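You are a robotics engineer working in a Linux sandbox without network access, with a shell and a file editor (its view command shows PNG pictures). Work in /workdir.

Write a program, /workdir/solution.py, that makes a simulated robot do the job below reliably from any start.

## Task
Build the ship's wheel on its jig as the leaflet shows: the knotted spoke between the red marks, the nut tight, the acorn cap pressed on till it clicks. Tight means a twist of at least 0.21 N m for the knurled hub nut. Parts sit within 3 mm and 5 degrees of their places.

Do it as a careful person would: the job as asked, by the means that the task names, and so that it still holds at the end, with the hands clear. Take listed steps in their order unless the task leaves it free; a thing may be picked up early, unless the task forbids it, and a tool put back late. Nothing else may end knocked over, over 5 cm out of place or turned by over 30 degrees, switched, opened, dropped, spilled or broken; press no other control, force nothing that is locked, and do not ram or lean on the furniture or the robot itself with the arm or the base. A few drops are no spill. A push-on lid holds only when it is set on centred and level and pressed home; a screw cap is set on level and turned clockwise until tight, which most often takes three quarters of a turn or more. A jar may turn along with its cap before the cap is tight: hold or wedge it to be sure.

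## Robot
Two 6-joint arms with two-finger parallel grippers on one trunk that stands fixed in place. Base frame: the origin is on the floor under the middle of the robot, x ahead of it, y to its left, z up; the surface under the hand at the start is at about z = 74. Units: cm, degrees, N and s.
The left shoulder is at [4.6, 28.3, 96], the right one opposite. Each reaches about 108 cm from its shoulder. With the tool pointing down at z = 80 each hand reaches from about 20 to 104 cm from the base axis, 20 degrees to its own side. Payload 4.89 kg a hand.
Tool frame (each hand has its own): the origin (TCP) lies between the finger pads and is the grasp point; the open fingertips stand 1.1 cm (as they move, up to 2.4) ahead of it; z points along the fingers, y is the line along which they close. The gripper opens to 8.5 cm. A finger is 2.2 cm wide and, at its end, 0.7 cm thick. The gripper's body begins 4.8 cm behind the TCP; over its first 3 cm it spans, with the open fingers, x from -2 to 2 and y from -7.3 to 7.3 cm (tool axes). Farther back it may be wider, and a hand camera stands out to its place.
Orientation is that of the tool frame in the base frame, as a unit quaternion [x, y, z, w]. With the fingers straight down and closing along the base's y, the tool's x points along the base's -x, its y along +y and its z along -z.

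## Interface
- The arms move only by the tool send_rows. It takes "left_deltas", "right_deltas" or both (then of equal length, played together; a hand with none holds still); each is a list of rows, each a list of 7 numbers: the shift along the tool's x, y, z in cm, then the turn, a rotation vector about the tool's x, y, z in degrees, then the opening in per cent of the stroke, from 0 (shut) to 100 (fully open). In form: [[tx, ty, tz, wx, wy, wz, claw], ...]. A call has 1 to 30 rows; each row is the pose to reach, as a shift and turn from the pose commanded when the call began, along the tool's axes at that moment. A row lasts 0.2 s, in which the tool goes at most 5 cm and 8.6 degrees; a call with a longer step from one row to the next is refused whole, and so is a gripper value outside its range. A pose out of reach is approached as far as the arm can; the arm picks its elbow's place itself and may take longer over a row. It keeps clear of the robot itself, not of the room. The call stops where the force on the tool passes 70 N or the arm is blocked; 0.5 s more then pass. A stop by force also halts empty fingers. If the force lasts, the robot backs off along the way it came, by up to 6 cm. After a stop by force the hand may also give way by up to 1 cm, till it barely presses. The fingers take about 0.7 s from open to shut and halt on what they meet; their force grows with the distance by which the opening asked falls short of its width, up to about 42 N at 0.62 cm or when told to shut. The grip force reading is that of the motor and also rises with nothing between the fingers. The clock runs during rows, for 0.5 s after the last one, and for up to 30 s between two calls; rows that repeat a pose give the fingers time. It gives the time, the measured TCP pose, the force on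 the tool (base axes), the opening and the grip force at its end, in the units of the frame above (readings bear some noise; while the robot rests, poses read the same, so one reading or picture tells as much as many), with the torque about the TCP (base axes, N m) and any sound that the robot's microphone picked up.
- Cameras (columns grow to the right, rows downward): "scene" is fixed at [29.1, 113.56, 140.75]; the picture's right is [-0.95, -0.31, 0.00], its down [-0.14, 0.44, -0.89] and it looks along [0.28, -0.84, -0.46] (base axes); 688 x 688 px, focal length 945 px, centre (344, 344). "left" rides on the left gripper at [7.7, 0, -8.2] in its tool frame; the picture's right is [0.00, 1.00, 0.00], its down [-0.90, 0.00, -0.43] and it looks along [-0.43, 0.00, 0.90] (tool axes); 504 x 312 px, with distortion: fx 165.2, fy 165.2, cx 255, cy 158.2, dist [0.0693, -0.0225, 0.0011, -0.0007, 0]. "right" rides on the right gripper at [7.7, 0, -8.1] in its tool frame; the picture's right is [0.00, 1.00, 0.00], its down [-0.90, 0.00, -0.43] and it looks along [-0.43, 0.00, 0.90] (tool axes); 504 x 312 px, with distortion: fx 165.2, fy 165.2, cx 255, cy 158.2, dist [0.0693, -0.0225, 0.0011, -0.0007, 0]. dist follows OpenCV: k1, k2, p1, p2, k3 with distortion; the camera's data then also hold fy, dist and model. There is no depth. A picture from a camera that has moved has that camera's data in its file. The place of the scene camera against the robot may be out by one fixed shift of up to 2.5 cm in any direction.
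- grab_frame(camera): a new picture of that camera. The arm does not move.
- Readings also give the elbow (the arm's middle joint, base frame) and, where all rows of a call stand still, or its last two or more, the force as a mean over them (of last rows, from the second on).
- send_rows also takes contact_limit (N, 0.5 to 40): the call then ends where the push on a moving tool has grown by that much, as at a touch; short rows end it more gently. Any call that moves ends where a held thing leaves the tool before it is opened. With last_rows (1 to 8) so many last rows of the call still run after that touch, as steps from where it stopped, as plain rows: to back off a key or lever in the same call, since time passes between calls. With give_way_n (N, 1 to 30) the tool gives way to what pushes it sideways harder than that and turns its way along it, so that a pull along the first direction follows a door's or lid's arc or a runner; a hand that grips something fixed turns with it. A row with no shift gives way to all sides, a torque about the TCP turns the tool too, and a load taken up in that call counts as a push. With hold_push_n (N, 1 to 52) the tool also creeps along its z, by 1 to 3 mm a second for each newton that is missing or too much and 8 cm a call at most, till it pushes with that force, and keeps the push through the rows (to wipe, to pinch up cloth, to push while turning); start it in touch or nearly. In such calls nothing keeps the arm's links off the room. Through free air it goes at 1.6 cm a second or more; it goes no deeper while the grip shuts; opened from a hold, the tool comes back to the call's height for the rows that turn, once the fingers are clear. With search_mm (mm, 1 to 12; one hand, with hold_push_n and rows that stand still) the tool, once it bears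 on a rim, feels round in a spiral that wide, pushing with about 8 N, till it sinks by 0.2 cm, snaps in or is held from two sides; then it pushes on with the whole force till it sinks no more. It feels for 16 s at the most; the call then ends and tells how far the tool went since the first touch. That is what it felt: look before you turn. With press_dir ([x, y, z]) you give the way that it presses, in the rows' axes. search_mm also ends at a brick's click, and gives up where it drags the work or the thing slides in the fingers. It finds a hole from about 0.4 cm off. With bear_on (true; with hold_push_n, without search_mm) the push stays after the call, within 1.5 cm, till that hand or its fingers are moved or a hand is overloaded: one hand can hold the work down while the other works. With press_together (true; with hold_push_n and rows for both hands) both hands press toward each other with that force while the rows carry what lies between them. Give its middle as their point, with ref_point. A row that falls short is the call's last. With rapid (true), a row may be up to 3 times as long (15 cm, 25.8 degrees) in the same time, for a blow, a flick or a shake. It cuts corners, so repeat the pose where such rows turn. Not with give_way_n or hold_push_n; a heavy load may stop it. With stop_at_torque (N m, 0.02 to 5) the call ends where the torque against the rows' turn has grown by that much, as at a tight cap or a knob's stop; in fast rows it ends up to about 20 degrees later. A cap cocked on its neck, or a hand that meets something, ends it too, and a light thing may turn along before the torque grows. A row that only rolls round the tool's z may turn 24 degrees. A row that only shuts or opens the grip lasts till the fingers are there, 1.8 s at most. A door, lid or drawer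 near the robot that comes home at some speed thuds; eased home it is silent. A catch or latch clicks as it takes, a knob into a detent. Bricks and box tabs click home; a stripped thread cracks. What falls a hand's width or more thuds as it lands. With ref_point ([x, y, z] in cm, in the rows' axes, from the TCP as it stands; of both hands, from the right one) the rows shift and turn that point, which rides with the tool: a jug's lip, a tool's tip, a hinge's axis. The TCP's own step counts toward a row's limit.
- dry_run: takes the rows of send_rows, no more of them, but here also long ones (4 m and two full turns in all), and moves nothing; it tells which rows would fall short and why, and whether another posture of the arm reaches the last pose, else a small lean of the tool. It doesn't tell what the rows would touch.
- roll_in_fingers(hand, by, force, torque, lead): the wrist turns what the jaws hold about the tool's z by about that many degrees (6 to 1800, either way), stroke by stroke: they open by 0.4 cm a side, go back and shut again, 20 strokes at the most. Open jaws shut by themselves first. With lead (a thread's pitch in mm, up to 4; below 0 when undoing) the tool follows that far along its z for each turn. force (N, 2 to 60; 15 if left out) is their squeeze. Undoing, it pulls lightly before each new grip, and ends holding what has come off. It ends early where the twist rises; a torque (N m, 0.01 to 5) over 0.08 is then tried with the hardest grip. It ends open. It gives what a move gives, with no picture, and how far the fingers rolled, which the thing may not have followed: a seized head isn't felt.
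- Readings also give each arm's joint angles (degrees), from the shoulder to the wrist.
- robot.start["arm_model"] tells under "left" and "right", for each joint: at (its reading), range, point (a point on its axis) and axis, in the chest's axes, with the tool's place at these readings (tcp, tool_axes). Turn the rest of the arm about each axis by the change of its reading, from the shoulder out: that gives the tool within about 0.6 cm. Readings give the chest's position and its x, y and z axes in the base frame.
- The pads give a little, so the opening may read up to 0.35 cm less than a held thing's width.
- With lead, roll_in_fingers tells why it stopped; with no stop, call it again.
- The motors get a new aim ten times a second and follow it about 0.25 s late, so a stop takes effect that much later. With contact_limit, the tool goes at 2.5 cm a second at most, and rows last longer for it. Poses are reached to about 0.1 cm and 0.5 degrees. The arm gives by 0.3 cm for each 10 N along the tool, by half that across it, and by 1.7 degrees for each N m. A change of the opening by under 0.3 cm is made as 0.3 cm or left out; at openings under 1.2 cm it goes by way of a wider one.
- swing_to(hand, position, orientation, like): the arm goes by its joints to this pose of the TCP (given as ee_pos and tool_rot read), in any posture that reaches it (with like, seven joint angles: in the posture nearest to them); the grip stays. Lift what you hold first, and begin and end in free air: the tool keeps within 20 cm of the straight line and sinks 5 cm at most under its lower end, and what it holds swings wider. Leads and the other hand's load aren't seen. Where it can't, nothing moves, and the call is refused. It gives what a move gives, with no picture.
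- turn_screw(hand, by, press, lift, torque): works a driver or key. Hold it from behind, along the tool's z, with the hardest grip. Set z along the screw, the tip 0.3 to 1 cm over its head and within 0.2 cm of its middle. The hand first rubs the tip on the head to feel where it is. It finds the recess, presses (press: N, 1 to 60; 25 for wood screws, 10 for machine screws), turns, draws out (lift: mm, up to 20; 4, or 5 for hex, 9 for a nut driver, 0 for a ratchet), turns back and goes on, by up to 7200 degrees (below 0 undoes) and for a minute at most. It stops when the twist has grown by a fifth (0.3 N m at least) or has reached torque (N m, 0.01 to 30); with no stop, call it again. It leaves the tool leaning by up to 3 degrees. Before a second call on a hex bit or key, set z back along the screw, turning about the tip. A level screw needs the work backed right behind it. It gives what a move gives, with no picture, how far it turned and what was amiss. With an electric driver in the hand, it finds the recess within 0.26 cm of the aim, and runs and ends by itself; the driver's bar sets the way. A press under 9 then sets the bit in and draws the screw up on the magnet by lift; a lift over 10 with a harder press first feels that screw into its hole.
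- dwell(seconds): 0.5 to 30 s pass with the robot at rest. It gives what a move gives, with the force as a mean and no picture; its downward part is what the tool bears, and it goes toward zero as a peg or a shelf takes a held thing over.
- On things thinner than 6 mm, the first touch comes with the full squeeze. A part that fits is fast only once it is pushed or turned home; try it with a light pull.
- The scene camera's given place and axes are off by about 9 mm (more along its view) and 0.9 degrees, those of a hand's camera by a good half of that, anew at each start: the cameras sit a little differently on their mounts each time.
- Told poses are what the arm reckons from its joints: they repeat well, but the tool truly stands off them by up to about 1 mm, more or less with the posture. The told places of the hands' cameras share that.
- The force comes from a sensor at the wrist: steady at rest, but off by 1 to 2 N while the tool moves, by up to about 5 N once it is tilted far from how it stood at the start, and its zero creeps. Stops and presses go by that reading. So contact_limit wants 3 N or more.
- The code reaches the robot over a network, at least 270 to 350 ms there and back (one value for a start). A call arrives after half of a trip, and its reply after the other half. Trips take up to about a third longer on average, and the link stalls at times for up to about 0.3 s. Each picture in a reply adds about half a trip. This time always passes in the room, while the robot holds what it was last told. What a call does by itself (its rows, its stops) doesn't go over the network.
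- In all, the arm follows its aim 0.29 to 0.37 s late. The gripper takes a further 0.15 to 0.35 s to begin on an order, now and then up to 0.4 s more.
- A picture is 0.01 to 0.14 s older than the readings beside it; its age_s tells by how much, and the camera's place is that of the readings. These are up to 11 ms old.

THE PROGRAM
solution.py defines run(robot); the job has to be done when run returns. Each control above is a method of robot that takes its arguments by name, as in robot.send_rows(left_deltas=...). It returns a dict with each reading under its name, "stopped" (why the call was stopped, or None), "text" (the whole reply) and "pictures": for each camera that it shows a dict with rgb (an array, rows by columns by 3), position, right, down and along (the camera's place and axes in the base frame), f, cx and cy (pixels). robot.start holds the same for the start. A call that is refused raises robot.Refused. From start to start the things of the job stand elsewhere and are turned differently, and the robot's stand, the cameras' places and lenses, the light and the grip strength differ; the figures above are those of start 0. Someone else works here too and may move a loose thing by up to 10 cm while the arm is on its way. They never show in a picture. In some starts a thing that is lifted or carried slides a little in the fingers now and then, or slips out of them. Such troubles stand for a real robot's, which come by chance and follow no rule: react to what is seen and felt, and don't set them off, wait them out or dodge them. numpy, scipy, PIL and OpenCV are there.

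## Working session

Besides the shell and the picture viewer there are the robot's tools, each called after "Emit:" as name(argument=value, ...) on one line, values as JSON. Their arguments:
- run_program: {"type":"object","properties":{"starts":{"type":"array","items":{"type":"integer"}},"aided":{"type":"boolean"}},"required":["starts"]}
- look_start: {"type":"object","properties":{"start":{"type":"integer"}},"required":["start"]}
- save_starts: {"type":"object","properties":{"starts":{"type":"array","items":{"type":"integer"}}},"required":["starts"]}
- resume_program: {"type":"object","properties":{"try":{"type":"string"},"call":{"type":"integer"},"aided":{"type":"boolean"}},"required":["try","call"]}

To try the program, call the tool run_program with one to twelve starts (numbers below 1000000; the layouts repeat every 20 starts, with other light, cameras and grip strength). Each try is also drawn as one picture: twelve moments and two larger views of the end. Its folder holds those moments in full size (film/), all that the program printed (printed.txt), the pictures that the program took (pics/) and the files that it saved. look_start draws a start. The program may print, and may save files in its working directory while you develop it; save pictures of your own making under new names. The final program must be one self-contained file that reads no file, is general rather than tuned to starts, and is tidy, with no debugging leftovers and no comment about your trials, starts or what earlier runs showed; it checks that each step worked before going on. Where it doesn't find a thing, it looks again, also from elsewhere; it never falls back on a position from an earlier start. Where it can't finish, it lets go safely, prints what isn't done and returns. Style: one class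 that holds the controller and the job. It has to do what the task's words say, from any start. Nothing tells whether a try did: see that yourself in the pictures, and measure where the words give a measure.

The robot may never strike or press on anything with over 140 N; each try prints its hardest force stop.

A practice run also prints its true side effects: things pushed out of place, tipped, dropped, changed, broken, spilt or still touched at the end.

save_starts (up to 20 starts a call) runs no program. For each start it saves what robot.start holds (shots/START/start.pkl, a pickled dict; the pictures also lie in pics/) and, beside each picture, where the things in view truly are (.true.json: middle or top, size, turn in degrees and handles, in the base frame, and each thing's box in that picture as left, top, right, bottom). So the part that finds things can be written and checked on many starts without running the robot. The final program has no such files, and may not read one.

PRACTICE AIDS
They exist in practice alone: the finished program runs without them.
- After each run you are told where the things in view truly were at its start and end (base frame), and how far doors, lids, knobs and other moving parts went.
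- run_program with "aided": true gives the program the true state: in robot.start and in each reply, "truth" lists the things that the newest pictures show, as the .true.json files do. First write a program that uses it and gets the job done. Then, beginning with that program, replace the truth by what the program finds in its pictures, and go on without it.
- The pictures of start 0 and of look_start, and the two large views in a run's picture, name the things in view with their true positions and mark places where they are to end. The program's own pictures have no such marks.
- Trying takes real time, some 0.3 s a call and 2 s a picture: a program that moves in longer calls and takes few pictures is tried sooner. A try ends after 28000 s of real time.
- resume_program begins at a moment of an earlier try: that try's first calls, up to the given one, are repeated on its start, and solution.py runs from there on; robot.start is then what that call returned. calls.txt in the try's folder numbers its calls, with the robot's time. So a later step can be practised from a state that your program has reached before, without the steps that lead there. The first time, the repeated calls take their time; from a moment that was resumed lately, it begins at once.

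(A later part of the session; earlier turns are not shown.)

```bash
cd /workdir/dev && cat p2*.py
```

```text
# ---------------------------------------------------------------- fitting shapes to pictures

def told_pose(picture):
    u, _, vt = np.linalg.svd(np.column_stack([picture["right"], picture["down"], picture["along"]]))
    pose = np.eye(4)
    pose[:3, :3] = u @ vt
    pose[:3, 3] = picture["position"]
    return pose


def edge_channels(rgb):
    """Brightness and two colour differences, on a scale that brings out what lies in shadow."""
    red, green, blue = np.moveaxis(183 * ((rgb + 6) / 116) ** 0.6, 2, 0)
    return np.dstack([(red + green + blue) / 3, 1.6 * (red - green), green - blue]).astype(np.float32)


def make_view(picture, correction, mount, width):
    """A hand camera's picture with its corrected pose and the channels that edges are sought in."""
    told = told_pose(picture)
    rgb = np.array(picture["rgb"], np.float32)
    rgb *= 110.0 / max(np.percentile(rgb[:200].mean(2), 70), 20.0)
    tool = told @ inv(mount)
    return SimpleNamespace(told=told, pose=told @ correction, tool=tool, rgb=rgb, channels=edge_channels(rgb),
                           dist=np.array(picture.get("dist", np.zeros(5)), float),
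                           focal=np.array([picture["f"], picture.get("fy", picture["f"])]),
                           centre=np.array([picture["cx"], picture["cy"]]) - 0.5,
                           fingers=moved_solids(gripper_solids(width), tool))


def project(view, points):
    """Pixels of points; what is behind the camera or far off its axis lands outside the picture."""
    local = (points - view.pose[:3, 3]) @ view.pose[:3, :3]
    depth = np.maximum(local[..., 2], 1e-3)
    x, y = local[..., 0] / depth, local[..., 1] / depth
    k1, k2, p1, p2, k3 = view.dist
    r2 = np.minimum(x * x + y * y, 2.8)
    radial = 1 + r2 * (k1 + r2 * (k2 + r2 * k3))
    pixels = np.stack([x * radial + 2 * p1 * x * y + p2 * (r2 + 2 * x * x),
                       y * radial + 2 * p2 * x * y + p1 * (r2 + 2 * y * y)], -1) * view.focal + view.centre
    return np.where((r2 < 2.8)[..., None], pixels, -50.0)


def inside(view, pixels, margin=4):
    return np.all((pixels > margin) & (pixels < np.array(view.rgb.shape[1::-1]) - 1 - margin), -1)


def sample(image, pixels, mode=cv2.INTER_LINEAR):
    pixels = np.asarray(pixels, np.float32)
    return cv2.remap(image, pixels[..., 0], pixels[..., 1], mode, borderMode=cv2.BORDER_REPLICATE)


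def hidden(points, eye, solids):
    covered = np.zeros(len(points), bool)
    for first in range(0, len(solids), 16):
        planes = solids[first:first + 16]
        normals = planes[..., :3].reshape(-1, 3).T
        room = planes[..., 3].ravel() - points @ normals
        rate = (eye - points) @ normals
        rate[np.abs(rate) < 1e-9] = 1e-9
        at, rate = (room / rate).reshape(len(points), len(planes), 10), rate.reshape(len(points), len(planes), 10)
        covered |= (np.where(rate < 0, at, 0).max(2) < np.where(rate > 0, at, 1).min(2)).any(1)
    return covered


def contour(origin, axis, profile, eye):
    """Where the lines of sight graze a turned body."""
    station, radius, slope = profile.T
    ball = not axis.any()
    height = (eye - origin) @ axis
    toward = eye - origin - height * axis
    distance = norm(toward) + 1e-9
    toward = toward / distance
    side = np.cross((0, 0, 1) if ball else axis, toward) + 1e-9
    side /= norm(side)
    if ball:
        up, sine = np.cross(toward, side), radius[0] / distance
        a = np.linspace(0.1, np.pi - 0.1, 16)[:, None]
        ring = sine * toward + np.sqrt(1 - sine * sine) * (np.cos(a) * side + np.sin(a) * up)
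        return np.hstack([origin + radius[0] * ring, np.cos(a) * up - np.sin(a) * side])
    cosine = (radius + slope * (height - station)) / distance
    rows = []
    for sign in (-1, 1):
        out = cosine[:, None] * toward + sign * np.sqrt(np.maximum(1 - cosine ** 2, 0))[:, None] * side
        rows.append(np.hstack([origin + station[:, None] * axis + radius[:, None] * out,
                               axis + slope[:, None] * out])[np.abs(cosine) < 1])
    return np.vstack(rows)


def visible_edges(view, body, pose, blockers=()):
    """The edge samples of a body, in its own frame, that this view can show."""
    to_body = inv(pose)
    eye = carry(to_body, view.pose[:3, 3])
    edges = np.vstack([body.edges] + [contour(*t, eye) for t in body.turned])
    edges = edges[inside(view, project(view, carry(pose, edges[:, :3])))]
    for solids in [body.solids] + [moved_solids(s, to_body) for s in (view.fingers, *blockers)]:
        edges = edges[~hidden(edges[:, :3], eye, solids)]
    return edges


def pixel_normals(view, points, tangents):
    pixels = project(view, points)
    along = project(view, points + 0.01 * tangents) - pixels
    along /= norm(along, axis=-1, keepdims=True) + 1e-12
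    return pixels, np.stack([-along[..., 1], along[..., 0]], -1)


def nearest_edges(view, pixels, normals, reach):
    """For each pixel, the offset along its normal of the likeliest edge, and how clear that edge is."""
    count = 2 * int(np.ceil(2.2 * reach + 1.5))
    steps = 0.5 * np.arange(-count, count + 1)
    across = pixels[:, None] + steps[:, None] * normals[:, None]
    along = (normals[:, ::-1] * (1, -1))[:, None]
    values = sum(sample(view.channels, across + k * along, cv2.INTER_CUBIC) for k in (-1, 0, 1)) / 3
    slope = norm(values[:, 3:] + values[:, 2:-1] - values[:, 1:-2] - values[:, :-3], axis=2) / 2
    steps = (steps[3:] + steps[:-3]) / 2
    peak = (slope[:, 1:-1] >= slope[:, 2:]) & (slope[:, 1:-1] > slope[:, :-2])
    merit = np.sqrt(slope[:, 1:-1]) * peak * np.exp(-0.5 * (steps[1:-1] / reach) ** 2)
    row, best = np.arange(len(pixels)), merit.argmax(1) + 1
    before, top, after = slope[row, best - 1], slope[row, best], slope[row, best + 1]
    between = np.clip(0.5 * (before - after) / np.minimum(before - 2 * top + after, -1e-6), -0.5, 0.5)
    return steps[best] + 0.5 * between, np.clip((top - 5) / 15, 0, 1) * (merit.max(1) > 0)


def edge_errors(view, body, pose, pivot, blockers, reach):
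    """For each visible edge sample: its rate in pixels by each part of a twist, its offset, clarity and normal."""
    edges = visible_edges(view, body, pose, blockers)
    if len(edges) < 4:
        return np.zeros((0, 10))
    points = carry(pose, edges[:, :3])
    pixels, normals = pixel_normals(view, points, edges[:, 3:] @ pose[:3, :3].T)
    pull = np.column_stack([((project(view, points + 1e-3 * axis) - pixels) * normals).sum(1) / 1e-3
                            for axis in pivot[:3, :3].T])
    return np.column_stack([pull, np.radians(np.cross(carry(inv(pivot), points), pull)),
                            *nearest_edges(view, pixels, normals, reach), normals])


def fit(views, body, pose, pivot, slack, blockers=(), reaches=(3, 2, 1.4, 1, 0.8), start=np.zeros(6)):
    """Moves a body till its edges lie on those of the pictures.

    It shifts along and turns about the axes of pivot, each as freely as slack says. The result's
    match is the share of its visible edges that the pictures bear out, edges along and across weighing alike.
    """
    local, twist = inv(pivot) @ pose, np.array(start, float)
    stiffness = np.diag(1.0 / np.square(slack))
    for reach in reaches:
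        now = pivot @ from_twist(twist) @ local
        seen = [edge_errors(view, body, now, pivot @ frame(twist[:3]), blockers, reach) for view in views]
        rows = np.vstack(seen)
        if len(rows) < 12:
            return SimpleNamespace(pose=now, match=0.0, count=len(rows))
        jacobian, offset, clear, step = rows[:, :6], rows[:, 6], rows[:, 7], np.zeros(6)
        for _ in range(6):
            weight = 2.0 * clear / (1 + ((jacobian @ step - offset) / (0.4 * reach)) ** 2)
            step = np.linalg.solve(jacobian.T @ (jacobian * weight[:, None]) + stiffness,
                                   jacobian.T @ (weight * offset) - stiffness @ twist)
        twist += step
    share = np.concatenate([((normals @ inv(normals.T @ normals + 0.5 * np.eye(2))) * normals).sum(1) * len(normals)
                            for normals in (errors[:, 8:] for errors in seen)]) / (2 * len(rows))
    match = share @ (np.minimum(2 * clear, 1) * np.exp(-((jacobian @ step - offset) / 0.85) ** 2))
    return SimpleNamespace(pose=pivot @ from_twist(twist) @ local, match=float(match), count=len(rows) // len(views))


def search(view, body, pose, pivot, slack, spans, blockers=(), tries=4):
    """As fit, from the most promising of a grid of twists; spans holds the values of each component."""
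    twists = np.array(list(product(*spans)), float)
    edges = visible_edges(view, body, pose, blockers)
    if len(edges) < 12:
        return fit([view], body, pose, pivot, slack, blockers)
    edges = edges[::1 + len(edges) // 120]
    local = inv(pivot) @ pose
    turns = pivot[:3, :3] @ Rotation.from_rotvec(twists[:, 3:], degrees=True).as_matrix()
    points = carry(local, edges[:, :3]) @ turns.transpose(0, 2, 1) + carry(pivot, twists[:, :3])[:, None]
    pixels, normals = pixel_normals(view, points, edges[:, 3:] @ local[:3, :3].T @ turns.transpose(0, 2, 1))
    smooth = cv2.GaussianBlur(view.channels, (0, 0), 1.0)
    slope = norm(sample(smooth, pixels + 1.3 * normals) - sample(smooth, pixels - 1.3 * normals), axis=2)
    merit = (np.minimum(slope, 30) * inside(view, pixels)).mean(1)
    step = np.array([abs(span[1] - span[0]) if len(span) > 1 else 1.0 for span in spans])
    results = [fit([view], body, pose, pivot, slack, blockers)]
    for _ in range(tries):
        best = twists[merit.argmax()]
        results.append(fit([view], body, pose, pivot, slack, blockers, (2, 1.4, 1, 0.8), best))
        merit[np.all(np.abs(twists - best) < 1.5 * step, 1)] = 0
    return max(results, key=lambda result: result.match * min(result.count, len(edges)))


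def span(half, step):
    return np.arange(-half, half + step / 2, step)


# ---------------------------------------------------------------- finding things in a view from above

CELL = 0.2
VOXEL = 0.3
COLOUR_AXES = np.array([(1, -1, 0), (0, 1, -1), (1 / 3, 1 / 3, 1 / 3)]).T     # red, yellow and light from log RGB


def plan_view(view, centre, half_size, height):
    """The picture as seen from straight above, if all of it lay at this height. Rows run along x."""
    x, y = np.meshgrid(centre[0] + span(half_size[0], CELL), centre[1] + span(half_size[1], CELL), indexing="ij")
    points = np.dstack([x, y, np.full_like(x, height)])
    pixels = project(view, points)
    coarse = points[::3, ::3]
    covered = hidden(coarse.reshape(-1, 3), view.pose[:3, 3], view.fingers).reshape(coarse.shape[:2])
    covered = np.kron(cv2.dilate(covered.astype(np.uint8), np.ones((3, 3))), np.ones((3, 3)))[:x.shape[0], :x.shape[1]]
    colour = np.log(sample(cv2.GaussianBlur(view.rgb, (0, 0), 0.6), pixels) + 8)
    return SimpleNamespace(points=points, seen=inside(view, pixels, 2) & (covered == 0), light=colour.mean(2),
                           red=colour[..., 0] - colour[..., 1], yellow=colour[..., 1] - colour[..., 2])


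def ring(inner, outer):
    axis = span(CELL * np.ceil(outer / CELL), CELL)
    radius = np.hypot(*np.meshgrid(axis, axis))
    return ((radius >= inner) & (radius <= outer)).astype(np.float32)


def mean_under(plan, values, kernel, least=0.6):
    """The mean of the seen values under a kernel, at each cell; nan where too little is seen."""
    kernel = kernel / kernel.sum()
    share, total = (cv2.filter2D(image.astype(np.float32), -1, kernel, borderType=cv2.BORDER_CONSTANT)
                    for image in (plan.seen, values * plan.seen))
    return np.where(share > least, total / np.maximum(share, 1e-3), np.nan)


def peaks(score, least, spacing, most):
    score, found = np.nan_to_num(score, nan=-9.0).astype(np.float32), []
    while len(found) < most and score.max() > least:
        cell = np.unravel_index(score.argmax(), score.shape)
        found.append(cell)
        cv2.circle(score, (int(cell[1]), int(cell[0])), int(spacing / CELL), -9.0, -1)
    return found


def find_jig(view, body, near, half_size):
    """The jig's pose: a warm disc on a grey mat, turned so that its red marks match. None if it isn't there."""
    plan = plan_view(view, near, (half_size, half_size), near[2])
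    warm = np.minimum(plan.yellow + plan.red, np.percentile((plan.yellow + plan.red)[plan.seen], 15) + 0.4)
    score = mean_under(plan, warm, ring(11.5, 13.2), 0.45) - mean_under(plan, warm, ring(13.8, 15.5), 0.45)
    marks = np.array([(5.8, -0.6, 0), (5.8, 0.6, 0), (6.6, 0, 0), (12.4, 3, 0), (12.4, -3, 0)])
    for cell in peaks(score, 0.12, 5, 3):
        centre = plan.points[cell]
        poses = [frame(centre, yaw) for yaw in range(0, 360, 2)]
        spots = np.array([carry(pose, marks) for pose in poses])
        redness = sample(plan.red * plan.seen, ((spots - plan.points[0, 0])[..., 1::-1]) / CELL).mean(1)
        pose = poses[redness.argmax()]
        found = fit([view], body, pose, pose, (1, 1, 1, 1, 1, 3), reaches=(5, 4, 3, 2, 1.4, 1, 0.8))
        if found.match > 0.4 and redness.max() > np.median(redness) + 0.15:
            return found.pose
    return None


def footprint(name):
    """Corners of a wooden part's outline from above, about its middle."""
    if name == "rim piece":
        corners = [polar(r, a)[:2] for r, angles in ((9.4, span(22, 5.5)), (11.75, -span(22, 5.5))) for a in angles]
    else:
        half = [(2.3, 0.8), (4.6, 0.8), (5, 0.6), (6.6, 0.8), (8.3, 0.6), (8.4, 1), (13.2, 1), (13.3, 0.55), (16.2, 0.85), (17.5, 0.4)]
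        corners = half + [(x, -y) for x, y in half[::-1]]
    return np.array(corners) - KINDS[name].middle[:2]


def wood_guesses(plan, wood, name):
    """Places and turns at which the outline of a wooden part fits the wood-coloured cells."""
    size = 2 * int((KINDS[name].length / 2 + 1.5) / CELL) + 1
    scores, yaws = [], range(0, 360 if name == "rim piece" else 180, 6)
    for yaw in yaws:
        corners = footprint(name) @ frame(yaw=yaw)[:2, :2].T / CELL + size // 2
        core = cv2.fillPoly(np.zeros((size, size), np.float32), [np.int32(16 * corners[:, ::-1])], 1.0, shift=4)
        around = cv2.dilate(core, np.uint8(ring(0, 1.0))) - cv2.dilate(core, np.uint8(ring(0, 0.3)))
        scores.append(mean_under(plan, wood, core, 0.75) - 0.8 * mean_under(plan, wood, around))
    scores = np.nan_to_num(scores, nan=-9.0)
    score, guesses = scores.max(0).astype(np.float32), []
    while len(guesses) < 14 and score.max() > 0.42:
        cell = np.unravel_index(score.argmax(), score.shape)
        yaw = yaws[scores[:, cell[0], cell[1]].argmax()]
        guesses.append((plan.points[cell], yaw))
        corners = np.int32(footprint(name) @ frame(yaw=yaw)[:2, :2].T / CELL + cell)[:, ::-1]
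        cv2.polylines(cv2.fillPoly(score, [corners], -9.0), [corners], True, -9.0, int(2 / CELL))
    return guesses


def mat_colour(plan, jig):
    """The colour of the mat round the jig."""
    radius = norm(plan.points[..., :2] - jig[:2, 3], axis=2)
    close = plan.seen & (radius > JIG_RADIUS + 0.7) & (radius < 2 * JIG_RADIUS)
< truncated lines 287-298 >
...- 0.3) / 0.15, 0, 1) * off_jig
    wood = np.maximum(np.clip((red - 0.3 * yellow - 0.12) / 0.2, 0, 1), glare)
    brass = np.maximum(np.clip((yellow - 0.7 * red - 0.15) / 0.2, 0, 1), glare)
    guesses = []
    for name in {"spoke" if "spoke" in name else name for name in names}:
        if name == "nut":
            bright = mean_under(plan, light, ring(0.6, 1.3)) - mean_under(plan, light, ring(0, 0.25))
            cells = peaks(bright - 3 * mean_under(plan, np.maximum(red, yellow), ring(0.6, 1.3)), 0.25, 1.5, 3)
        elif KINDS[name].is_round:
            radius = KINDS[name].length / 2
            cells = peaks(mean_under(plan, brass, ring(0, radius))
                          - mean_under(plan, np.maximum(brass, wood), ring(radius + 0.5, radius + 1.3)), 0.4, radius + 1, 3)
        else:
            guesses += [(name, *guess) for guess in wood_guesses(plan, wood, name)]
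            continue
        guesses += [(name, plan.points[cell], 0) for cell in cells]
    return guesses


def has_knot(view, pose):
    """Whether a spoke's handle is wound with pale cord; None if the view doesn't show the handle."""
    side = polar(1, np.degrees(np.arctan2(pose[0, 0], -pose[1, 0])))
    handle, neck = (np.array([carry(pose, (x, 0, 0.92)) + y * side for x in np.linspace(*ends, 9) for y in span(0.45, 0.15)])
                    for ends in ((14.6, 16.2), (5.8, 8.0)))
    if not inside(view, project(view, handle)).all() or hidden(handle, view.pose[:3, 3], view.fingers).any():
        return None
    cord, wood = (np.log(sample(view.rgb, project(view, spots)[None])[0] + 8) for spots in (handle, neck))
    pale = (cord[:, 0] - cord[:, 1] < 0.55 * np.percentile(wood[:, 0] - wood[:, 1], 70)) & (cord[:, 1] > np.median(wood[:, 1]) + 0.4)
    return bool(pale.mean() > 0.4)


def lying_pose(name, middle, yaw, floor):
    return frame((middle[0], middle[1], floor), yaw) @ frame((-KINDS[name].middle[0], 0, 0))


def fit_lying(view, name, pose, spread=0.6, blockers=()):
    """Fits a part that rests on something level near this pose."""
    kind = KINDS[name]
    pivot = frame(carry(pose, kind.middle))
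    turns = [0] if kind.is_round else span(10 * spread, 2)
    spans = (span(spread, 0.15), span(spread, 0.15), [0], [0], [0], turns)
    return search(view, kind.shape, pose, pivot, (1, 1, 0.04, 0.3, 0.3, 1e-3 if kind.is_round else 10), spans, blockers, 2)


def fit_held(view, name, pose, site):
    """Fits a part in the fingers. A slide or a swing is believed only where it fits clearly better than none."""
    kind, curved = KINDS[name], name == "rim piece"
    centre = site.pose[:3, 3]
    pivot = frame(carry(pose, centre * (0, 0, 1) if curved else centre), heading(view.tool))
    results = []
    for slid, swung in product((False, True), repeat=2):
        along, give = span(1.5 if slid else 0.3, 0.15), 0.8 if slid else 0.15
        spans = [along, [0], span(1.05, 0.15) - 0.6 if slid else [0], [0], span(12, 2) if swung else [0], [0]]
        slack = [give, 0.1, 0.8 if slid else 0.06, 1, 6 if swung else 0.7, 0.7]
        if curved:      # it slides along its own arc
            spans[0], spans[5] = [0], np.degrees(along / norm(centre))
            slack[0], slack[5] = 0.1, np.degrees(give / norm(centre))
        found = search(view, kind.shape, pose, pivot, slack, spans, tries=2 + 2 * slid)
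        results.append((found.match - (0.1 if kind.is_round else 0.035) * (slid + swung), found))
    return max(results, key=lambda result: result[0])[1]


def new_part(name, found):
    return SimpleNamespace(name=name, pose=found.pose, match=found.match, count=found.count)


def without(things, *unwanted):
    return [thing for thing in things if not any(thing is other for other in unwanted)]


def points_of(part):
    return carry(part.pose, KINDS[part.name].points)


def middle_of(part):
    return carry(part.pose, KINDS[part.name].middle)


def solids_of(parts):
    return [moved_solids(KINDS[part.name].shape.solids, part.pose) for part in parts]


def overlap(a, b):
    """Whether two parts would take up the same room."""
    small, large = sorted((a, b), key=lambda part: KINDS[part.name].length)
    if large.name == "hub plate":
        return norm(middle_of(a) - middle_of(b)) < 4
    return np.mean(cKDTree(points_of(large)).query(points_of(small))[0] < 0.7) > 0.25


def recognise(view, jig, names, blockers):
    """The parts of these kinds that a view shows lying on the mat."""
    floor = jig[2, 3] - JIG_HEIGHT
    plan = plan_view(view, (jig[0, 3], view.pose[1, 3]), (22, 28), floor + 1.3)
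    fits = []
    for name, middle, yaw in part_guesses(plan, jig, names):
        if norm(middle[:2] - jig[:2, 3]) < JIG_RADIUS:
            continue
        turns = (0,) if KINDS[name].is_round else (0, 180)
        name = "king spoke" if name == "spoke" else name
        found = max((fit_lying(view, name, lying_pose(name, middle, yaw + turn, floor), blockers=blockers)
                     for turn in turns), key=lambda found: found.match * found.count)
        if name == "king spoke":
            name = {True: name, False: "spoke"}.get(has_knot(view, found.pose))
        if name and found.match > 0.35:
            found = fit_lying(view, name, found.pose, 0.9 if found.match < 0.75 else 0.15, blockers)
            if found.match > KINDS[name].least_match:
                fits.append(new_part(name, found))
    parts = []
    for part in sorted(fits, key=lambda part: -part.match * part.count):
        if not any(overlap(part, other) for other in parts):
            parts.append(part)
    return parts


def hand_eye(sightings):
    """The camera's true pose against its told one, and the jig's pose, from views that each show the jig."""
    spots = np.array([polar(12.5, a) for a in range(0, 360, 30)] + [polar(3, a, 2) for a in range(0, 360, 90)])

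    def errors(twists):
        correction, jig = from_twist(twists[:6]), sightings[0][1] @ from_twist(twists[6:])
        rows = [0.3 * twists[:6], 10 * np.degrees(jig[:2, 2])]
        for view, seen in sightings:
            pixels = project(view, carry(seen, spots))
            shown = inside(view, pixels)
            expected = project(view, carry(view.pose @ inv(view.told @ correction) @ jig, spots))
            rows.append((expected - pixels)[shown].ravel())
        return np.concatenate(rows)

    twists = least_squares(errors, np.zeros(12), loss="soft_l1").x
    return from_twist(twists[:6]), sightings[0][1] @ from_twist(twists[6:]), np.median(np.abs(errors(twists)[8:]))


# ---------------------------------------------------------------- finding a part that has fallen, in any attitude

def known_stuff(jig, parts):
    """What is known to be there, as what it looks like and points that fill it, from the lowest up."""
    marks = np.array([(x, y, 0) for x, y in product(span(13, 0.2), span(4, 0.2)) if 5 < x < 8 - 1.6 * abs(y) or x > 11.7])
    known = [("wood", carry(jig, marks)), ("brass", carry(jig, HUB_FILLING))]
    known += [(KINDS[part.name].stuff, carry(part.pose, KINDS[part.name].filling))
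              for part in sorted(parts, key=lambda part: part.pose[2, 3])]
    return known + [("steel", carry(jig, STUD_FILLING))]


def colour_evidence(view, jig, name, known):
    """For each pixel, from -1 to 1, whether it shows a part of this kind other than the known ones."""
    mat = mat_colour(plan_view(view, (jig[0, 3], view.pose[1, 3]), (22, 28), jig[2, 3] - JIG_HEIGHT), jig)
    red, yellow, light = np.moveaxis(np.log(cv2.GaussianBlur(view.rgb, (0, 0), 0.6) + 8) @ COLOUR_AXES - mat, 2, 0)
    wood = np.clip((red - 0.35 * yellow - 0.13) / 0.12, 0, 1)
    brass = np.clip((yellow - 0.3) / 0.12, 0, 1) * (1 - wood)
    grey = np.clip((0.16 - yellow) / 0.08, 0, 1) * (1 - wood)
    glare, lit = grey * (light > 0.2), np.clip((light + 1.8) / 0.3, 0, 1)
    stuff = KINDS[name].stuff
    if stuff == "wood":
        evidence = lit * (cv2.morphologyEx(2 * wood + np.maximum(brass, glare), cv2.MORPH_CLOSE, np.ones((6, 6))) - 1)
    elif stuff == "brass":
        evidence = lit * (2 * brass + 0.7 * np.maximum(glare, 1 - wood - brass - grey) - 1)
    else:       # steel mirrors what is round it, so the nut is told by its dark hole
        evidence = (cv2.morphologyEx(light, cv2.MORPH_BLACKHAT, np.ones((13, 13))) - 0.4) * (1 - cv2.blur(wood, (15, 15)))

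    # 0 where nothing is known to lie, 1 where something else does, 2 where the colour proves nothing.
    behind = np.zeros(evidence.shape, np.uint8)
    fingers = filling(moved_solids(view.fingers, inv(view.tool)), (-2, -7, -4), (2, 7, 3), 0.15)
    for other, points in known + [(stuff, carry(view.tool, fingers))]:
        mask, pixels = np.zeros_like(behind), project(view, points)
        mask[tuple(np.int32(pixels[inside(view, pixels, 0), ::-1] + 0.5).T)] = 1
        behind[cv2.dilate(mask, np.ones((5, 5))) > 0] = 1 + (other == stuff)
    return np.choose(behind, [evidence, np.maximum(evidence, 0), 0.15 * (evidence > 0)]).astype(np.float32)


def colour_room(views, jig, name, known, centre, mat):
    """A grid of points round a centre, and for each how far the views agree that such a part is there."""
    floor = jig[2, 3] - JIG_HEIGHT
    axes = centre[0] + span(18, VOXEL), centre[1] + span(18, VOXEL), floor + np.arange(-VOXEL, 10, VOXEL)
    cells = np.stack(np.meshgrid(*axes, indexing="ij"), -1)
    votes = voters = 0
    for view in views:
        pixels = project(view, cells).reshape(len(cells), -1, 2)
        shown = inside(view, pixels, 1)
        votes, voters = votes + sample(colour_evidence(view, jig, name, known), pixels) * shown, voters + shown
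    merit = (votes / np.maximum(voters, 3)).reshape(cells.shape[:3])
    ground = cells[:, :, :1, :2]
    likely = (beyond(mat, ground) < 1) * np.interp(norm(ground - centre[:2], axis=-1), (8, 20), (1, 0.5))
    merit = np.where(merit > 0, np.abs(merit) ** 1.5 * likely, merit)
    merit[voxel_of(cells, np.vstack([points for _, points in known]))] = -1
    merit[(norm(cells[..., :2] - jig[:2, 3], axis=-1) < JIG_RADIUS) & (cells[..., 2] < jig[2, 3])] = -1
    merit[[0, -1]] = merit[:, [0, -1]] = merit[:, :, [0, -1]] = -1
    return cells, merit


def voxel_of(cells, points):
    index = np.clip(np.rint((points - cells[0, 0, 0]) / VOXEL), 0, np.array(cells.shape[:3]) - 1)
    return tuple(np.moveaxis(index.astype(int), -1, 0))


def apart(name, pose, other):
    """How far two poses of a part differ."""
    points = [(0, 0, 0), (0, 0, 2)] if KINDS[name].is_round else KINDS[name].points[::5]
    return norm(carry(pose, points) - carry(other, points), axis=1).mean()


def stray_guesses(name, cells, merit):
    """Poses in which a part fills the likeliest room, found by climbing from many random ones."""
    kind, dice = KINDS[name], np.random.default_rng(0)
    body = dice.permutation(kind.telltale)[:80] - kind.middle

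    def scores(turns, places, points=body):
        return merit[voxel_of(cells, points @ turns.swapaxes(-1, -2) + places[..., None, :])].mean(-1)

    odds = np.maximum(merit.ravel(), 1e-4).astype(float)
    turns = Rotation.random(80000, random_state=dice).as_matrix()
    if name != "cap":
        turns = turns[turns[:, 2, 2] > 0.6 if kind.is_round else np.abs(turns[:, 2] @ kind.sites[0].pose[:3, 0]) < 0.75]
    places = dice.choice(cells.reshape(-1, 3), len(turns), p=odds / odds.sum())
    places -= np.einsum("nij,nj->ni", turns, dice.choice(body, len(turns)))
    best = np.argsort(-scores(turns, places, body[:20]))[:500]
    turns, places = turns[best], places[best]
    for size in np.geomspace(0.7, 0.1, 12):
        steps = size * dice.normal(size=(len(turns), 20, 6)) * (np.arange(20) > 0)[:, None]
        twists = Rotation.from_rotvec(min(3 / kind.length, 0.6) * steps[..., 3:].reshape(-1, 3)).as_matrix()
        turns, places = turns[:, None] @ twists.reshape(-1, 20, 3, 3), places[:, None] + 0.6 * steps[..., :3]
        best = np.arange(len(turns)), scores(turns, places).argmax(1)
        turns, places = turns[best], places[best]
    guesses, score = [], scores(turns, places)
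    for i in np.argsort(-score):
        pose = np.vstack([np.c_[turns[i], places[i] - turns[i] @ kind.middle], (0, 0, 0, 1)])
        if score[i] > 0.04 and len(guesses) < 100 and all(apart(name, pose, other) > 0.7 for other in guesses):
            guesses.append(pose)
    return guesses


def find_stray(views, jig, name, parts, centre, mat):
    """A part of this kind, other than the known ones, that these views show near a centre; or None."""
    kind = KINDS[name]
    cells, merit = colour_room(views, jig, name, known_stuff(jig, parts), centre, mat)
    solids = np.vstack([moved_solids(JIG.solids, jig)] + solids_of(parts))

    def tried(pose, views, reaches=(3, 2, 1.4, 1)):
        pivot = frame(carry(pose, kind.middle))
        near = solids[(solids[..., :3] @ pivot[:3, 3] - solids[..., 3]).max(1) < kind.length / 2 + 2]
        found = fit(views, kind.shape, pose, pivot, (1, 1, 1, 15, 15, 15), [near], reaches)
        found.colour = merit[voxel_of(cells, carry(found.pose, kind.telltale))].mean()
        found.worth = found.match * np.clip(found.colour, 0, 0.4) ** 0.3 * found.count ** 0.3
        return found

    fits = [tried(pose, views[:3]) for pose in stray_guesses(name, cells, merit)]
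    axis = frame(kind.middle, heading(kind.sites[0].pose))
    changes = [frame(yaw=yaw, roll=roll) for yaw, roll in product((0, 180), range(0, 360, 45))]
    changes += [from_twist(twist) for twist in np.random.default_rng(0).normal(0, (0.8, 0.4, 0.4, 25, 8, 5), (30, 6))]
    for _ in range(4 if fits else 0):
        best = max(fits, key=lambda found: found.worth)
        fits += [tried(best.pose @ axis @ change @ inv(axis), views[:3]) for change in changes]
        if best is max(fits, key=lambda found: found.worth):
            break
    fits = [tried(found.pose, views, (1.4, 1, 0.8)) for found in sorted(fits, key=lambda found: -found.worth)[:6]]
    best = max(fits, key=lambda found: found.worth, default=None)
    if best is None or best.match < kind.least_match + 0.02 or best.colour < 0.12:
        return None
    if name == "king spoke":
        knots = [has_knot(view, best.pose) for view in views]
        name = name if knots.count(True) >= knots.count(False) else "spoke"
    best.pose = at_rest(name, best.pose, jig[2, 3] - JIG_HEIGHT)
    return new_part(name, best)


def at_rest(name, pose, floor):
    """A measured pose, set level if it is nearly so on the mat; a round part is spun till its x axis is level."""
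    kind = KINDS[name]
    middle, angle = carry(pose, kind.middle), lean(pose)
    if angle < (15 if kind.is_round else 5) and middle[2] < floor + kind.height / 2 + 0.35:
        return lying_pose(name, middle, heading(pose), floor)
    if not kind.is_round:
        return pose
    toppled = name == "cap" and abs(angle - 90) < 35
    return frame(middle, np.degrees(np.arctan2(pose[0, 2], -pose[1, 2])), 0, 90 if toppled else angle) @ frame(-kind.middle)
```

```bash
cd /workdir/dev && cat p3*.py && sed -n 1,260p p4*.py
```

```text
# ---------------------------------------------------------------- reach, room and grips

def arm_links(start, hand):
    """The lengths that limit an arm's reach, from its joint model."""
    model = start["arm_model"][hand]
    joints, across = np.array(model["point"]), np.array(model["axis"][1])
    along = np.array(model["tool_axes"][2])
    wrist = joints[6] + along * ((joints[5] - joints[6]) @ along)

    def length(a, b):
        return norm(np.cross(b - a, across))

    return SimpleNamespace(base=np.r_[joints[0, :2], joints[1, 2]] + start["chest position"],
                           offset=(wrist - joints[0]) @ across, forearm_end=length(joints[4], wrist),
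                           span=length(joints[1], joints[3]) + length(joints[3], joints[4]),
                           hand=(model["tcp"] - wrist) @ along)


def posture(arm, pose):
    """At a tool pose: the stretch the arm has to spare, its wrist's roll, its plane's bearing, its forearm's height."""
    wrist = pose[:3, 3] - arm.hand * pose[:3, 2] - arm.base
    bearing = np.degrees(np.arctan2(wrist[1], wrist[0]) - np.arcsin(arm.offset / max(np.hypot(*wrist[:2]), 20)))
    across = polar(1, bearing + 90)
    ahead = np.cross(pose[:3, 2], across)
    ahead /= norm(ahead)
    forearm_end = wrist - arm.forearm_end * ahead
    return SimpleNamespace(spare=arm.span - norm(forearm_end - arm.offset * across), bearing=bearing,
                           roll=np.degrees(np.arctan2(pose[:3, 1] @ ahead, -pose[:3, 0] @ ahead)),
                           height=forearm_end[2] + arm.base[2] - TABLE)


def can_reach(arm, *poses, spare=1.1):
    return all(stand.spare > spare and abs(stand.roll) < 170 - 2 * spare and stand.height > 14
               for stand in (posture(arm, pose) for pose in poses))


def pulled_in(arm, pose):
    """The pose, drawn toward the shoulder as far as it is out of reach."""
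    stand = posture(arm, pose)
    return frame(polar(1.05 * min(stand.spare - 1.0, 0), stand.bearing)) @ pose


def way_between(arm, start, goal, step):
    """Poses one row apart. The tool turns about the vertical whichever way its wrist allows."""
    first, last = posture(arm, start), posture(arm, goal)
    by_wrist = first.roll - last.roll + last.bearing - first.bearing
    swing = by_wrist + wrap(heading(goal) - heading(start) - by_wrist)
    rest = np.r_[0, 0, 0, to_twist(inv(frame(yaw=swing) @ start) @ goal)[3:]]
    shift = goal[:3, 3] - start[:3, 3]
    count = int(np.ceil(max(norm(shift) / step, (abs(swing) + norm(rest)) / 7.6, 1)))
    poses = []
    for share in np.arange(1, count + 1) / count:
        pose = frame(yaw=share * swing) @ start @ from_twist(share * rest)
        pose[:3, 3] = start[:3, 3] + share * shift
        poses.append(pose)
    return poses


def hand_points(opening):
    """The lowest corners of the fingers, their links and the camera, in the tool frame."""
    half = opening / 2
    tiers = [(1.1, half + 0.7, FINGER_TIP), (1.1, half, FINGER_TIP), (1.1, half + 0.7, 0.6), (2, half + 3, -1.2), (2, 7.3, -4.8)]
    return np.array([(sx * x, sy * y, z) for x, y, z in tiers for sx in (-1, 0, 1) for sy in (-1, 1)]
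                    + [(x, y, -5.5) for x in (5, 7.5, 10) for y in (-2, 0, 2)])


def hand_room(tool, opening, points):
    """How far the nearest of these points is from the hand, the space between its fingers included."""
    x, y, z = carry(inv(tool), points).T
    half = opening / 2
    boxes = [(1.1, half + 0.85, FINGER_TIP), (1.3, half + 1.6, 0.2), (2, half + 3, -1.2), (3.8, 7.3, -4.8)]
    gaps = [np.maximum(np.maximum(np.abs(x) - a, np.abs(y) - b), z - c).min() for a, b, c in boxes]
    return min(*gaps, np.sqrt((x - 7.7) ** 2 + y ** 2 + (z + 8.2) ** 2).min() - 3)


def height_map(points, margin):
    """A function that gives the top of what stands within a margin of each place."""
    origin = points[:, :2].min(0) - 2 * margin
    cells = ((points[:, :2] - origin) / 0.4).astype(int)
    tops = np.full(cells.max(0) + int(5 * margin) + 2, points[:, 2].min(), np.float32)
    np.maximum.at(tops, tuple(cells.T), points[:, 2])
    tops = cv2.dilate(tops, np.uint8(ring(0, margin / 2)))

    def top(places):
        return tops[tuple(np.clip(((places[:, :2] - origin) / 0.4).astype(int), 0, np.array(tops.shape) - 1).T)]

    return top


def upper_face(part):
    """By how many quarter turns about its length a part lies off upright."""
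    up = (part.pose @ KINDS[part.name].sites[0].pose)[2, :3]
    if part.name in ("hub plate", "nut") and lean(part.pose) < 70:
        return 0
    return round(np.degrees(np.arctan2(-up[1], up[2])) / 90) % 4


def grip_turns(name, face=0):
    return range(0, 360, 30) if KINDS[name].is_round and face == 0 else (0, 180)


def grip(name, site, face, turn, tilt, roll=0, gap=0.5):
    """How a part is taken: the tool in the part's frame before and after the pads square it up, and their opening.

    With a tilt the fingers point away from the camera's side; a roll leans the line along which they close.
    """
    width, height = site.size[face % 2], KINDS[name].sites[0].size[1 - face % 2]
    (cos_tilt, cos_roll), (sin_tilt, sin_roll) = np.cos(np.radians([tilt, roll])), np.abs(np.sin(np.radians([tilt, roll])))
    opening = width * cos_roll + height * sin_roll + 2 * gap
    depth = (height / 2 - 0.15 - 1.1 * sin_tilt - (opening / 2 + 0.7) * sin_roll) / (cos_tilt * cos_roll)
    centre = site.pose @ frame(roll=90 * face) @ frame(yaw=turn, pitch=-tilt)
    back = DOWN @ frame((0, 0, depth - FINGER_TIP))
    return SimpleNamespace(before=centre @ frame(roll=roll) @ back, after=centre @ back, opening=opening, width=width,
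                           site=site, face=face, turn=turn, tilt=tilt, roll=roll)


# ---------------------------------------------------------------- the controller and the job

TILTS = (0, 8, -8, 15, -15, 22, -22, 30, -30, 38, -38)
ROLLS = (0, 5, -5, 10, -10, 15, -15)
TIP = 60                # a part that is let go with this roll tips on to its next face
NO_WAY = 99.0           # the cost of what can't be done
PATIENCE = 7            # so many moves in a row that seat nothing end the job
SLIDE = 1.4             # room is left for a part to slide this far in the fingers
# Places on the mat to look at, in the jig's frame.
LOOKOUTS = [(-3, 25), (8, 27), (-3, -25), (8, -27)]


class Stuck(Exception):
    """The job can't go on."""


class WheelBuilder:
    def __init__(self, robot):
        self.robot = robot
        self.reading = robot.start
        self.arms = {hand: arm_links(robot.start, hand) for hand in HANDS}
        self.mount = {hand: inv(self.tool(hand)) @ told_pose(robot.start["pictures"][hand]) for hand in HANDS}
        self.correction = {hand: np.eye(4) for hand in HANDS}
        self.aim = {hand: self.tool(hand) for hand in HANDS}
        self.opening = {hand: STROKE for hand in HANDS}
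        self.parked = set()
        self.sounds = ""
        self.jig = None
        self.mat = np.zeros((0, 2))     # points known to be on the mat
        self.loose = []                 # parts that lie about
        self.built = []                 # parts on their seats
        self.held = None                # the part in the fingers; its pose is in the tool frame
        self.last_seen = None           # where the part that was handled last may be
        self.mishaps = []               # where the fingers failed to get hold of a part
        self.open_seats = [(step, name, seat) for step, (name, seats) in enumerate(STEPS) for seat in seats]

    # ------------------------------------------------------------ moving

    def tool(self, hand):
        pose = frame(self.reading[hand + "_ee_pos"])
        pose[:3, :3] = Rotation.from_quat(self.reading[hand + "_tool_rot"]).as_matrix()
        return pose

    def width(self, hand):
        return self.reading[hand + "_grip_width"]

    def note(self, reply):
        self.reading = reply
        self.sounds += f" {reply.get('heard') or ''}"
        if self.held:
            self.last_seen = carry(self.tool(self.held.hand), middle_of(self.held))
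            if self.width(self.held.hand) < self.held.hold.width - 0.9:
                self.held = None

    def send(self, hand, poses, **options):
        """Plays these tool poses as rows and returns why they were stopped, if they were."""
        claw = float(np.clip(100 * self.opening[hand] / STROKE, 0, 100))
        most = 30 if options else 21
        for first in range(0, len(poses), most):
            batch = poses[first:first + most]
            rows = [[*map(float, to_twist(inv(self.aim[hand]) @ pose)), claw] for pose in batch]
            self.note(self.robot.send_rows(**{hand + "_deltas": rows}, **options))
            # The arm ends each call a little off its aim, mostly by chance, so only a share of that is believed.
            miss = to_twist(inv(batch[-1]) @ self.tool(hand))
            astray = self.reading["stopped"] or norm(miss[:3]) > 0.4 or norm(miss[3:]) > 2 or "search_mm" in options
            self.aim[hand] = batch[-1] @ from_twist(miss if astray else 0.3 * miss)
            if self.reading["stopped"]:
                break
        return self.reading["stopped"]

    def move(self, hand, *goals, step=3.5, **options):
        poses = [self.aim[hand]]
        for goal in goals:
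            poses += way_between(self.arms[hand], poses[-1], goal, step)
        return self.send(hand, poses[1:], **options)

    def set_fingers(self, hand, opening):
        self.opening[hand] = opening
        self.send(hand, [self.aim[hand]])

    def obstacles(self, but=None):
        jig = carry(self.jig, JIG_POINTS)
        return np.vstack([jig] + [points_of(part) for part in self.built + self.loose if part is not but])

    def travel(self, hand, goal):
        """Takes a hand and what it holds to a goal, rising over whatever stands in the way and no higher."""
        self.park(HANDS[hand == "left"])
        self.parked.discard(hand)
        arm, start = self.arms[hand], self.aim[hand]
        way = [start] + way_between(arm, start, goal, 2.0 if self.held else 4.0)
        lifts = np.zeros(len(way))
        if self.jig is not None:
            load = hand_points(max(self.width(hand), self.opening[hand]))
            load = np.vstack([load, points_of(self.held)]) if self.held else load
            top, margin = height_map(self.obstacles(), 1.4), 1.0 + SLIDE * bool(self.held)
            swept = way_between(arm, start, goal, 0.8)
            for i, pose in enumerate(swept):
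                points = carry(pose, load)
                lack = (top(points) + margin - points[:, 2]).max()
                rows_off = np.abs(np.arange(len(way)) - (i + 1) / len(swept) * (len(way) - 1))
                if lack > 0.4:
                    lifts = np.maximum(lifts, lack - 1.5 * np.maximum(rows_off - 1.5, 0))
        way = [pulled_in(arm, raised(pose, lift)) for pose, lift in zip(way, lifts)]
        rise, descent = way[:1] * 2 * int(lifts[0] > 0), [way[-1], way[-1], goal] * int(lifts[-1] > 0)
        return not self.move(hand, *rise, *way[1:], *descent, step=4.4)

    def park(self, hand):
        if hand not in self.parked:
            self.parked.add(hand)
            side = self.arms[hand].base + (46, 0, 8)
            here = self.tool(hand)
            self.move(hand, pulled_in(self.arms[hand], raised(here, max(TABLE + 20 - here[2, 3], 0))), frame(side) @ DOWN)

    # ------------------------------------------------------------ looking

    def look(self, hand):
        picture = self.robot.grab_frame(camera=hand)["pictures"][hand]
        return make_view(picture, self.correction[hand], self.mount[hand], self.width(hand))

    def viewpoint(self, hand, spot, yaw, tilt, distance):
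        """The tool pose that has a spot in the clear upper part of its picture."""
        tool = frame(yaw=yaw, pitch=-tilt) @ DOWN
        sight = carry(tool, self.mount[hand][:3, :3] @ (0, -0.15, 0.99))
        return frame(spot - distance * sight - carry(tool, self.mount[hand][:3, 3])) @ tool

    def look_at(self, spot, distance, yaw=0):
        """A view of a spot from the hand on its side."""
        hand = min(HANDS, key=lambda hand: norm(self.arms[hand].base - spot) + 8 * (hand in self.parked))
        poses = [self.viewpoint(hand, spot, yaw, tilt, distance) for tilt in (-10, 0, 10, 20, 30)]
        pose = next((pose for pose in poses if can_reach(self.arms[hand], pose)), poses[-1])
        self.opening[hand] = STROKE
        self.travel(hand, pulled_in(self.arms[hand], pose))
        return self.look(hand)

    def locate_jig(self):
        near = np.array([75, 0, TABLE + TRAY + JIG_HEIGHT]) if self.jig is None else self.jig[:3, 3]
        for offset in ((0, 0, 0), (-10, 0, 0), (0, 15, 0), (0, -15, 0), (10, 0, 0), (-10, 25, 0), (-10, -25, 0)):
            jig = find_jig(self.look_at(near + offset, 36), self.assembly(), near, 36)
            if jig is not None:
                return self.place_jig(jig)
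        raise Stuck("the jig isn't to be seen")

    def place_jig(self, jig):
        for part in self.built:
            part.pose = jig @ inv(self.jig) @ part.pose
        self.jig = jig

    def calibrate(self, hand):
        """Finds how the camera really sits on the hand, from views of the jig that differ in turn and tilt."""
        arm, centre = self.arms[hand], self.jig[:3, 3]
        bearing = posture(arm, frame(centre) @ DOWN).bearing
        views = [(yaw, self.viewpoint(hand, centre, bearing + yaw, tilt, 23))
                 for yaw, tilt in product(range(-120, 121, 30), (-30, -15, 0, 15, 30))]
        views = [(yaw, pose) for yaw, pose in views if can_reach(arm, pose) and pose[2, 3] > centre[2] + STUD_TOP + 3]
        chosen = sorted(views, key=lambda view: abs(view[0]))[:1]
        while views and len(chosen) < 6:
            chosen.append(max(views, key=lambda view: min(
                norm(view[1][:3, :3] - other[:3, :3]) + 2 * norm(view[1][:3, 2] - other[:3, 2]) for _, other in chosen)))
        sightings = []
        for _, pose in sorted(chosen, key=lambda view: view[0]):
            self.travel(hand, pose)
            view = self.look(hand)
            spans = (span(1.5, 0.3), span(1.5, 0.3), span(1.2, 0.6), [0], [0], [0])
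            found = search(view, JIG, self.jig, self.jig, (1, 1, 1, 1, 1, 1), spans)
            if found.match > 0.4:
                sightings.append((view, found.pose))
        if len(sightings) < 4:
            return False
        correction, jig, error = hand_eye(sightings)
        if error < 0.5:
            self.correction[hand], self.jig = correction, jig
        return error < 0.5

    def assembly(self):
        """The jig with all that is seated on it, in the jig's frame."""
        return joined([JIG] + [moved(KINDS[part.name].shape, inv(self.jig) @ part.pose) for part in self.built])

    def sight_jig(self, view, blockers=()):
        """The jig as this very view has it, which is free of the arm's and the camera's errors."""
        return fit([view], self.assembly(), self.jig, self.jig, (0.2, 0.2, 0.1, 0.15, 0.15, 0.3), blockers)

    def on_jig(self, part):
        return norm(middle_of(part)[:2] - self.jig[:2, 3]) < JIG_RADIUS

    def astray(self, part):
        """Whether a loose part lies on the jig, on other parts or on a wrong face."""
        return self.on_jig(part) or lean(part.pose) > 3 or part.pose[2, 3] > self.jig[2, 3] - JIG_HEIGHT + 0.6

    def lacking(self, name):
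        return sum(entry[1] == name for entry in self.open_seats) > sum(part.name == name for part in self.loose)

    def mat_outline(self):
        """The lines that bound all that was seen on the mat, as rows of a normal and an offset."""
        return ConvexHull(np.vstack([self.mat, carry(self.jig, JIG_POINTS)[:, :2]])).equations

    def survey(self, name):
        """Looks for missing parts of a kind from several sides: where one was last seen, then all over the mat."""
        spots = list(carry(self.jig, [(0, 0, 0), (0, 27, 0), (0, -27, 0)]))
        if self.last_seen is not None:
            last = np.r_[self.last_seen[:2], self.jig[2, 3]]
            spots = [last] + sorted(spots, key=lambda spot: norm(spot - last))
        for spot in spots:
            if not self.lacking(name):
                return
            views = [self.look_at(spot + (x, y, 0), 21) for x, y in ((0, 0), (0, 10), (0, -10), (7, 0), (-7, 0))]
            for view in views:
                self.take_stock(view, set(KINDS) - {name})
            for _ in range(3):
                part = self.lacking(name) and find_stray(views, self.jig, name, self.built + self.loose, spot,
                                                         self.mat_outline())
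                if not part:
                    break
                self.loose = [other for other in self.loose if norm(middle_of(other) - middle_of(part)) > 1] + [part]
            for view in views * self.lacking(name):
                self.take_stock(view, {name})

    def take_stock(self, view, names):
        """Brings the list of loose parts up to date with what a view shows lying upright on the mat."""
        assembly = [moved_solids(self.assembly().solids, self.jig)]
        for part in self.loose:
            found = fit_lying(view, part.name, part.pose, 0.3, assembly + solids_of(without(self.loose, part)))
            if found.count > 0.6 * part.count and found.match < 0.35:
                self.loose = without(self.loose, part)
        for part in recognise(view, self.jig, names & {name for _, name, _ in self.open_seats}, assembly):
            rivals = [other for other in self.loose if overlap(part, other)]
            if part.name in names and all(part.match * part.count > other.match * other.count
                                          and not self.astray(other) for other in rivals):
                self.loose = without(self.loose, *rivals) + [part]
                self.mat = np.vstack([self.mat, points_of(part)[::4, :2]])

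    # ------------------------------------------------------------ planning

    def room_for(self, tool, opening, others):
        """How far the hand would be from other things; less than none if it would dig into the mat."""
        if carry(tool, hand_points(opening))[:, 2].min() < self.jig[2, 3] - JIG_HEIGHT:
            return -1.0
        return hand_room(tool, opening, others) if len(others) else 1.0

    def pick_ups(self, part, others, sites):
        """The ways to take a part where it lies, each with its cost."""
        face, ways = upper_face(part), []
        if face and part.name == "hub plate":
            return ways
        others = others[norm(others - middle_of(part), axis=1) < 18]
        for site, hand, turn, tilt in product(sites, HANDS, grip_turns(part.name, face), TILTS):
            arm, found = self.arms[hand], []
            for roll, gap in product(ROLLS, (0.5, 0.25)):
                hold = grip(part.name, site, face, turn, tilt, roll, gap)
                tool = part.pose @ hold.before
                if not can_reach(arm, tool, raised(tool, 3)):
                    continue
                room = self.room_for(tool, hold.opening, others)
                if room > 0.08:
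                    cost = abs(tilt) / 10 + abs(roll) / 3 + 12 * max(0.45 - room, 0) + 6 * (0.5 - gap)
                    cost += norm(arm.base - tool[:3, 3]) / 50 + abs(posture(arm, tool).roll) / 300
                    cost += 6 * sum(norm(tool[:2, 3] - spot) < 1.2 for spot in self.mishaps)
                    found.append(SimpleNamespace(hand=hand, hold=hold, cost=cost))
                if room > 0.45 or room < -0.8 and lean(part.pose) < 3:
```

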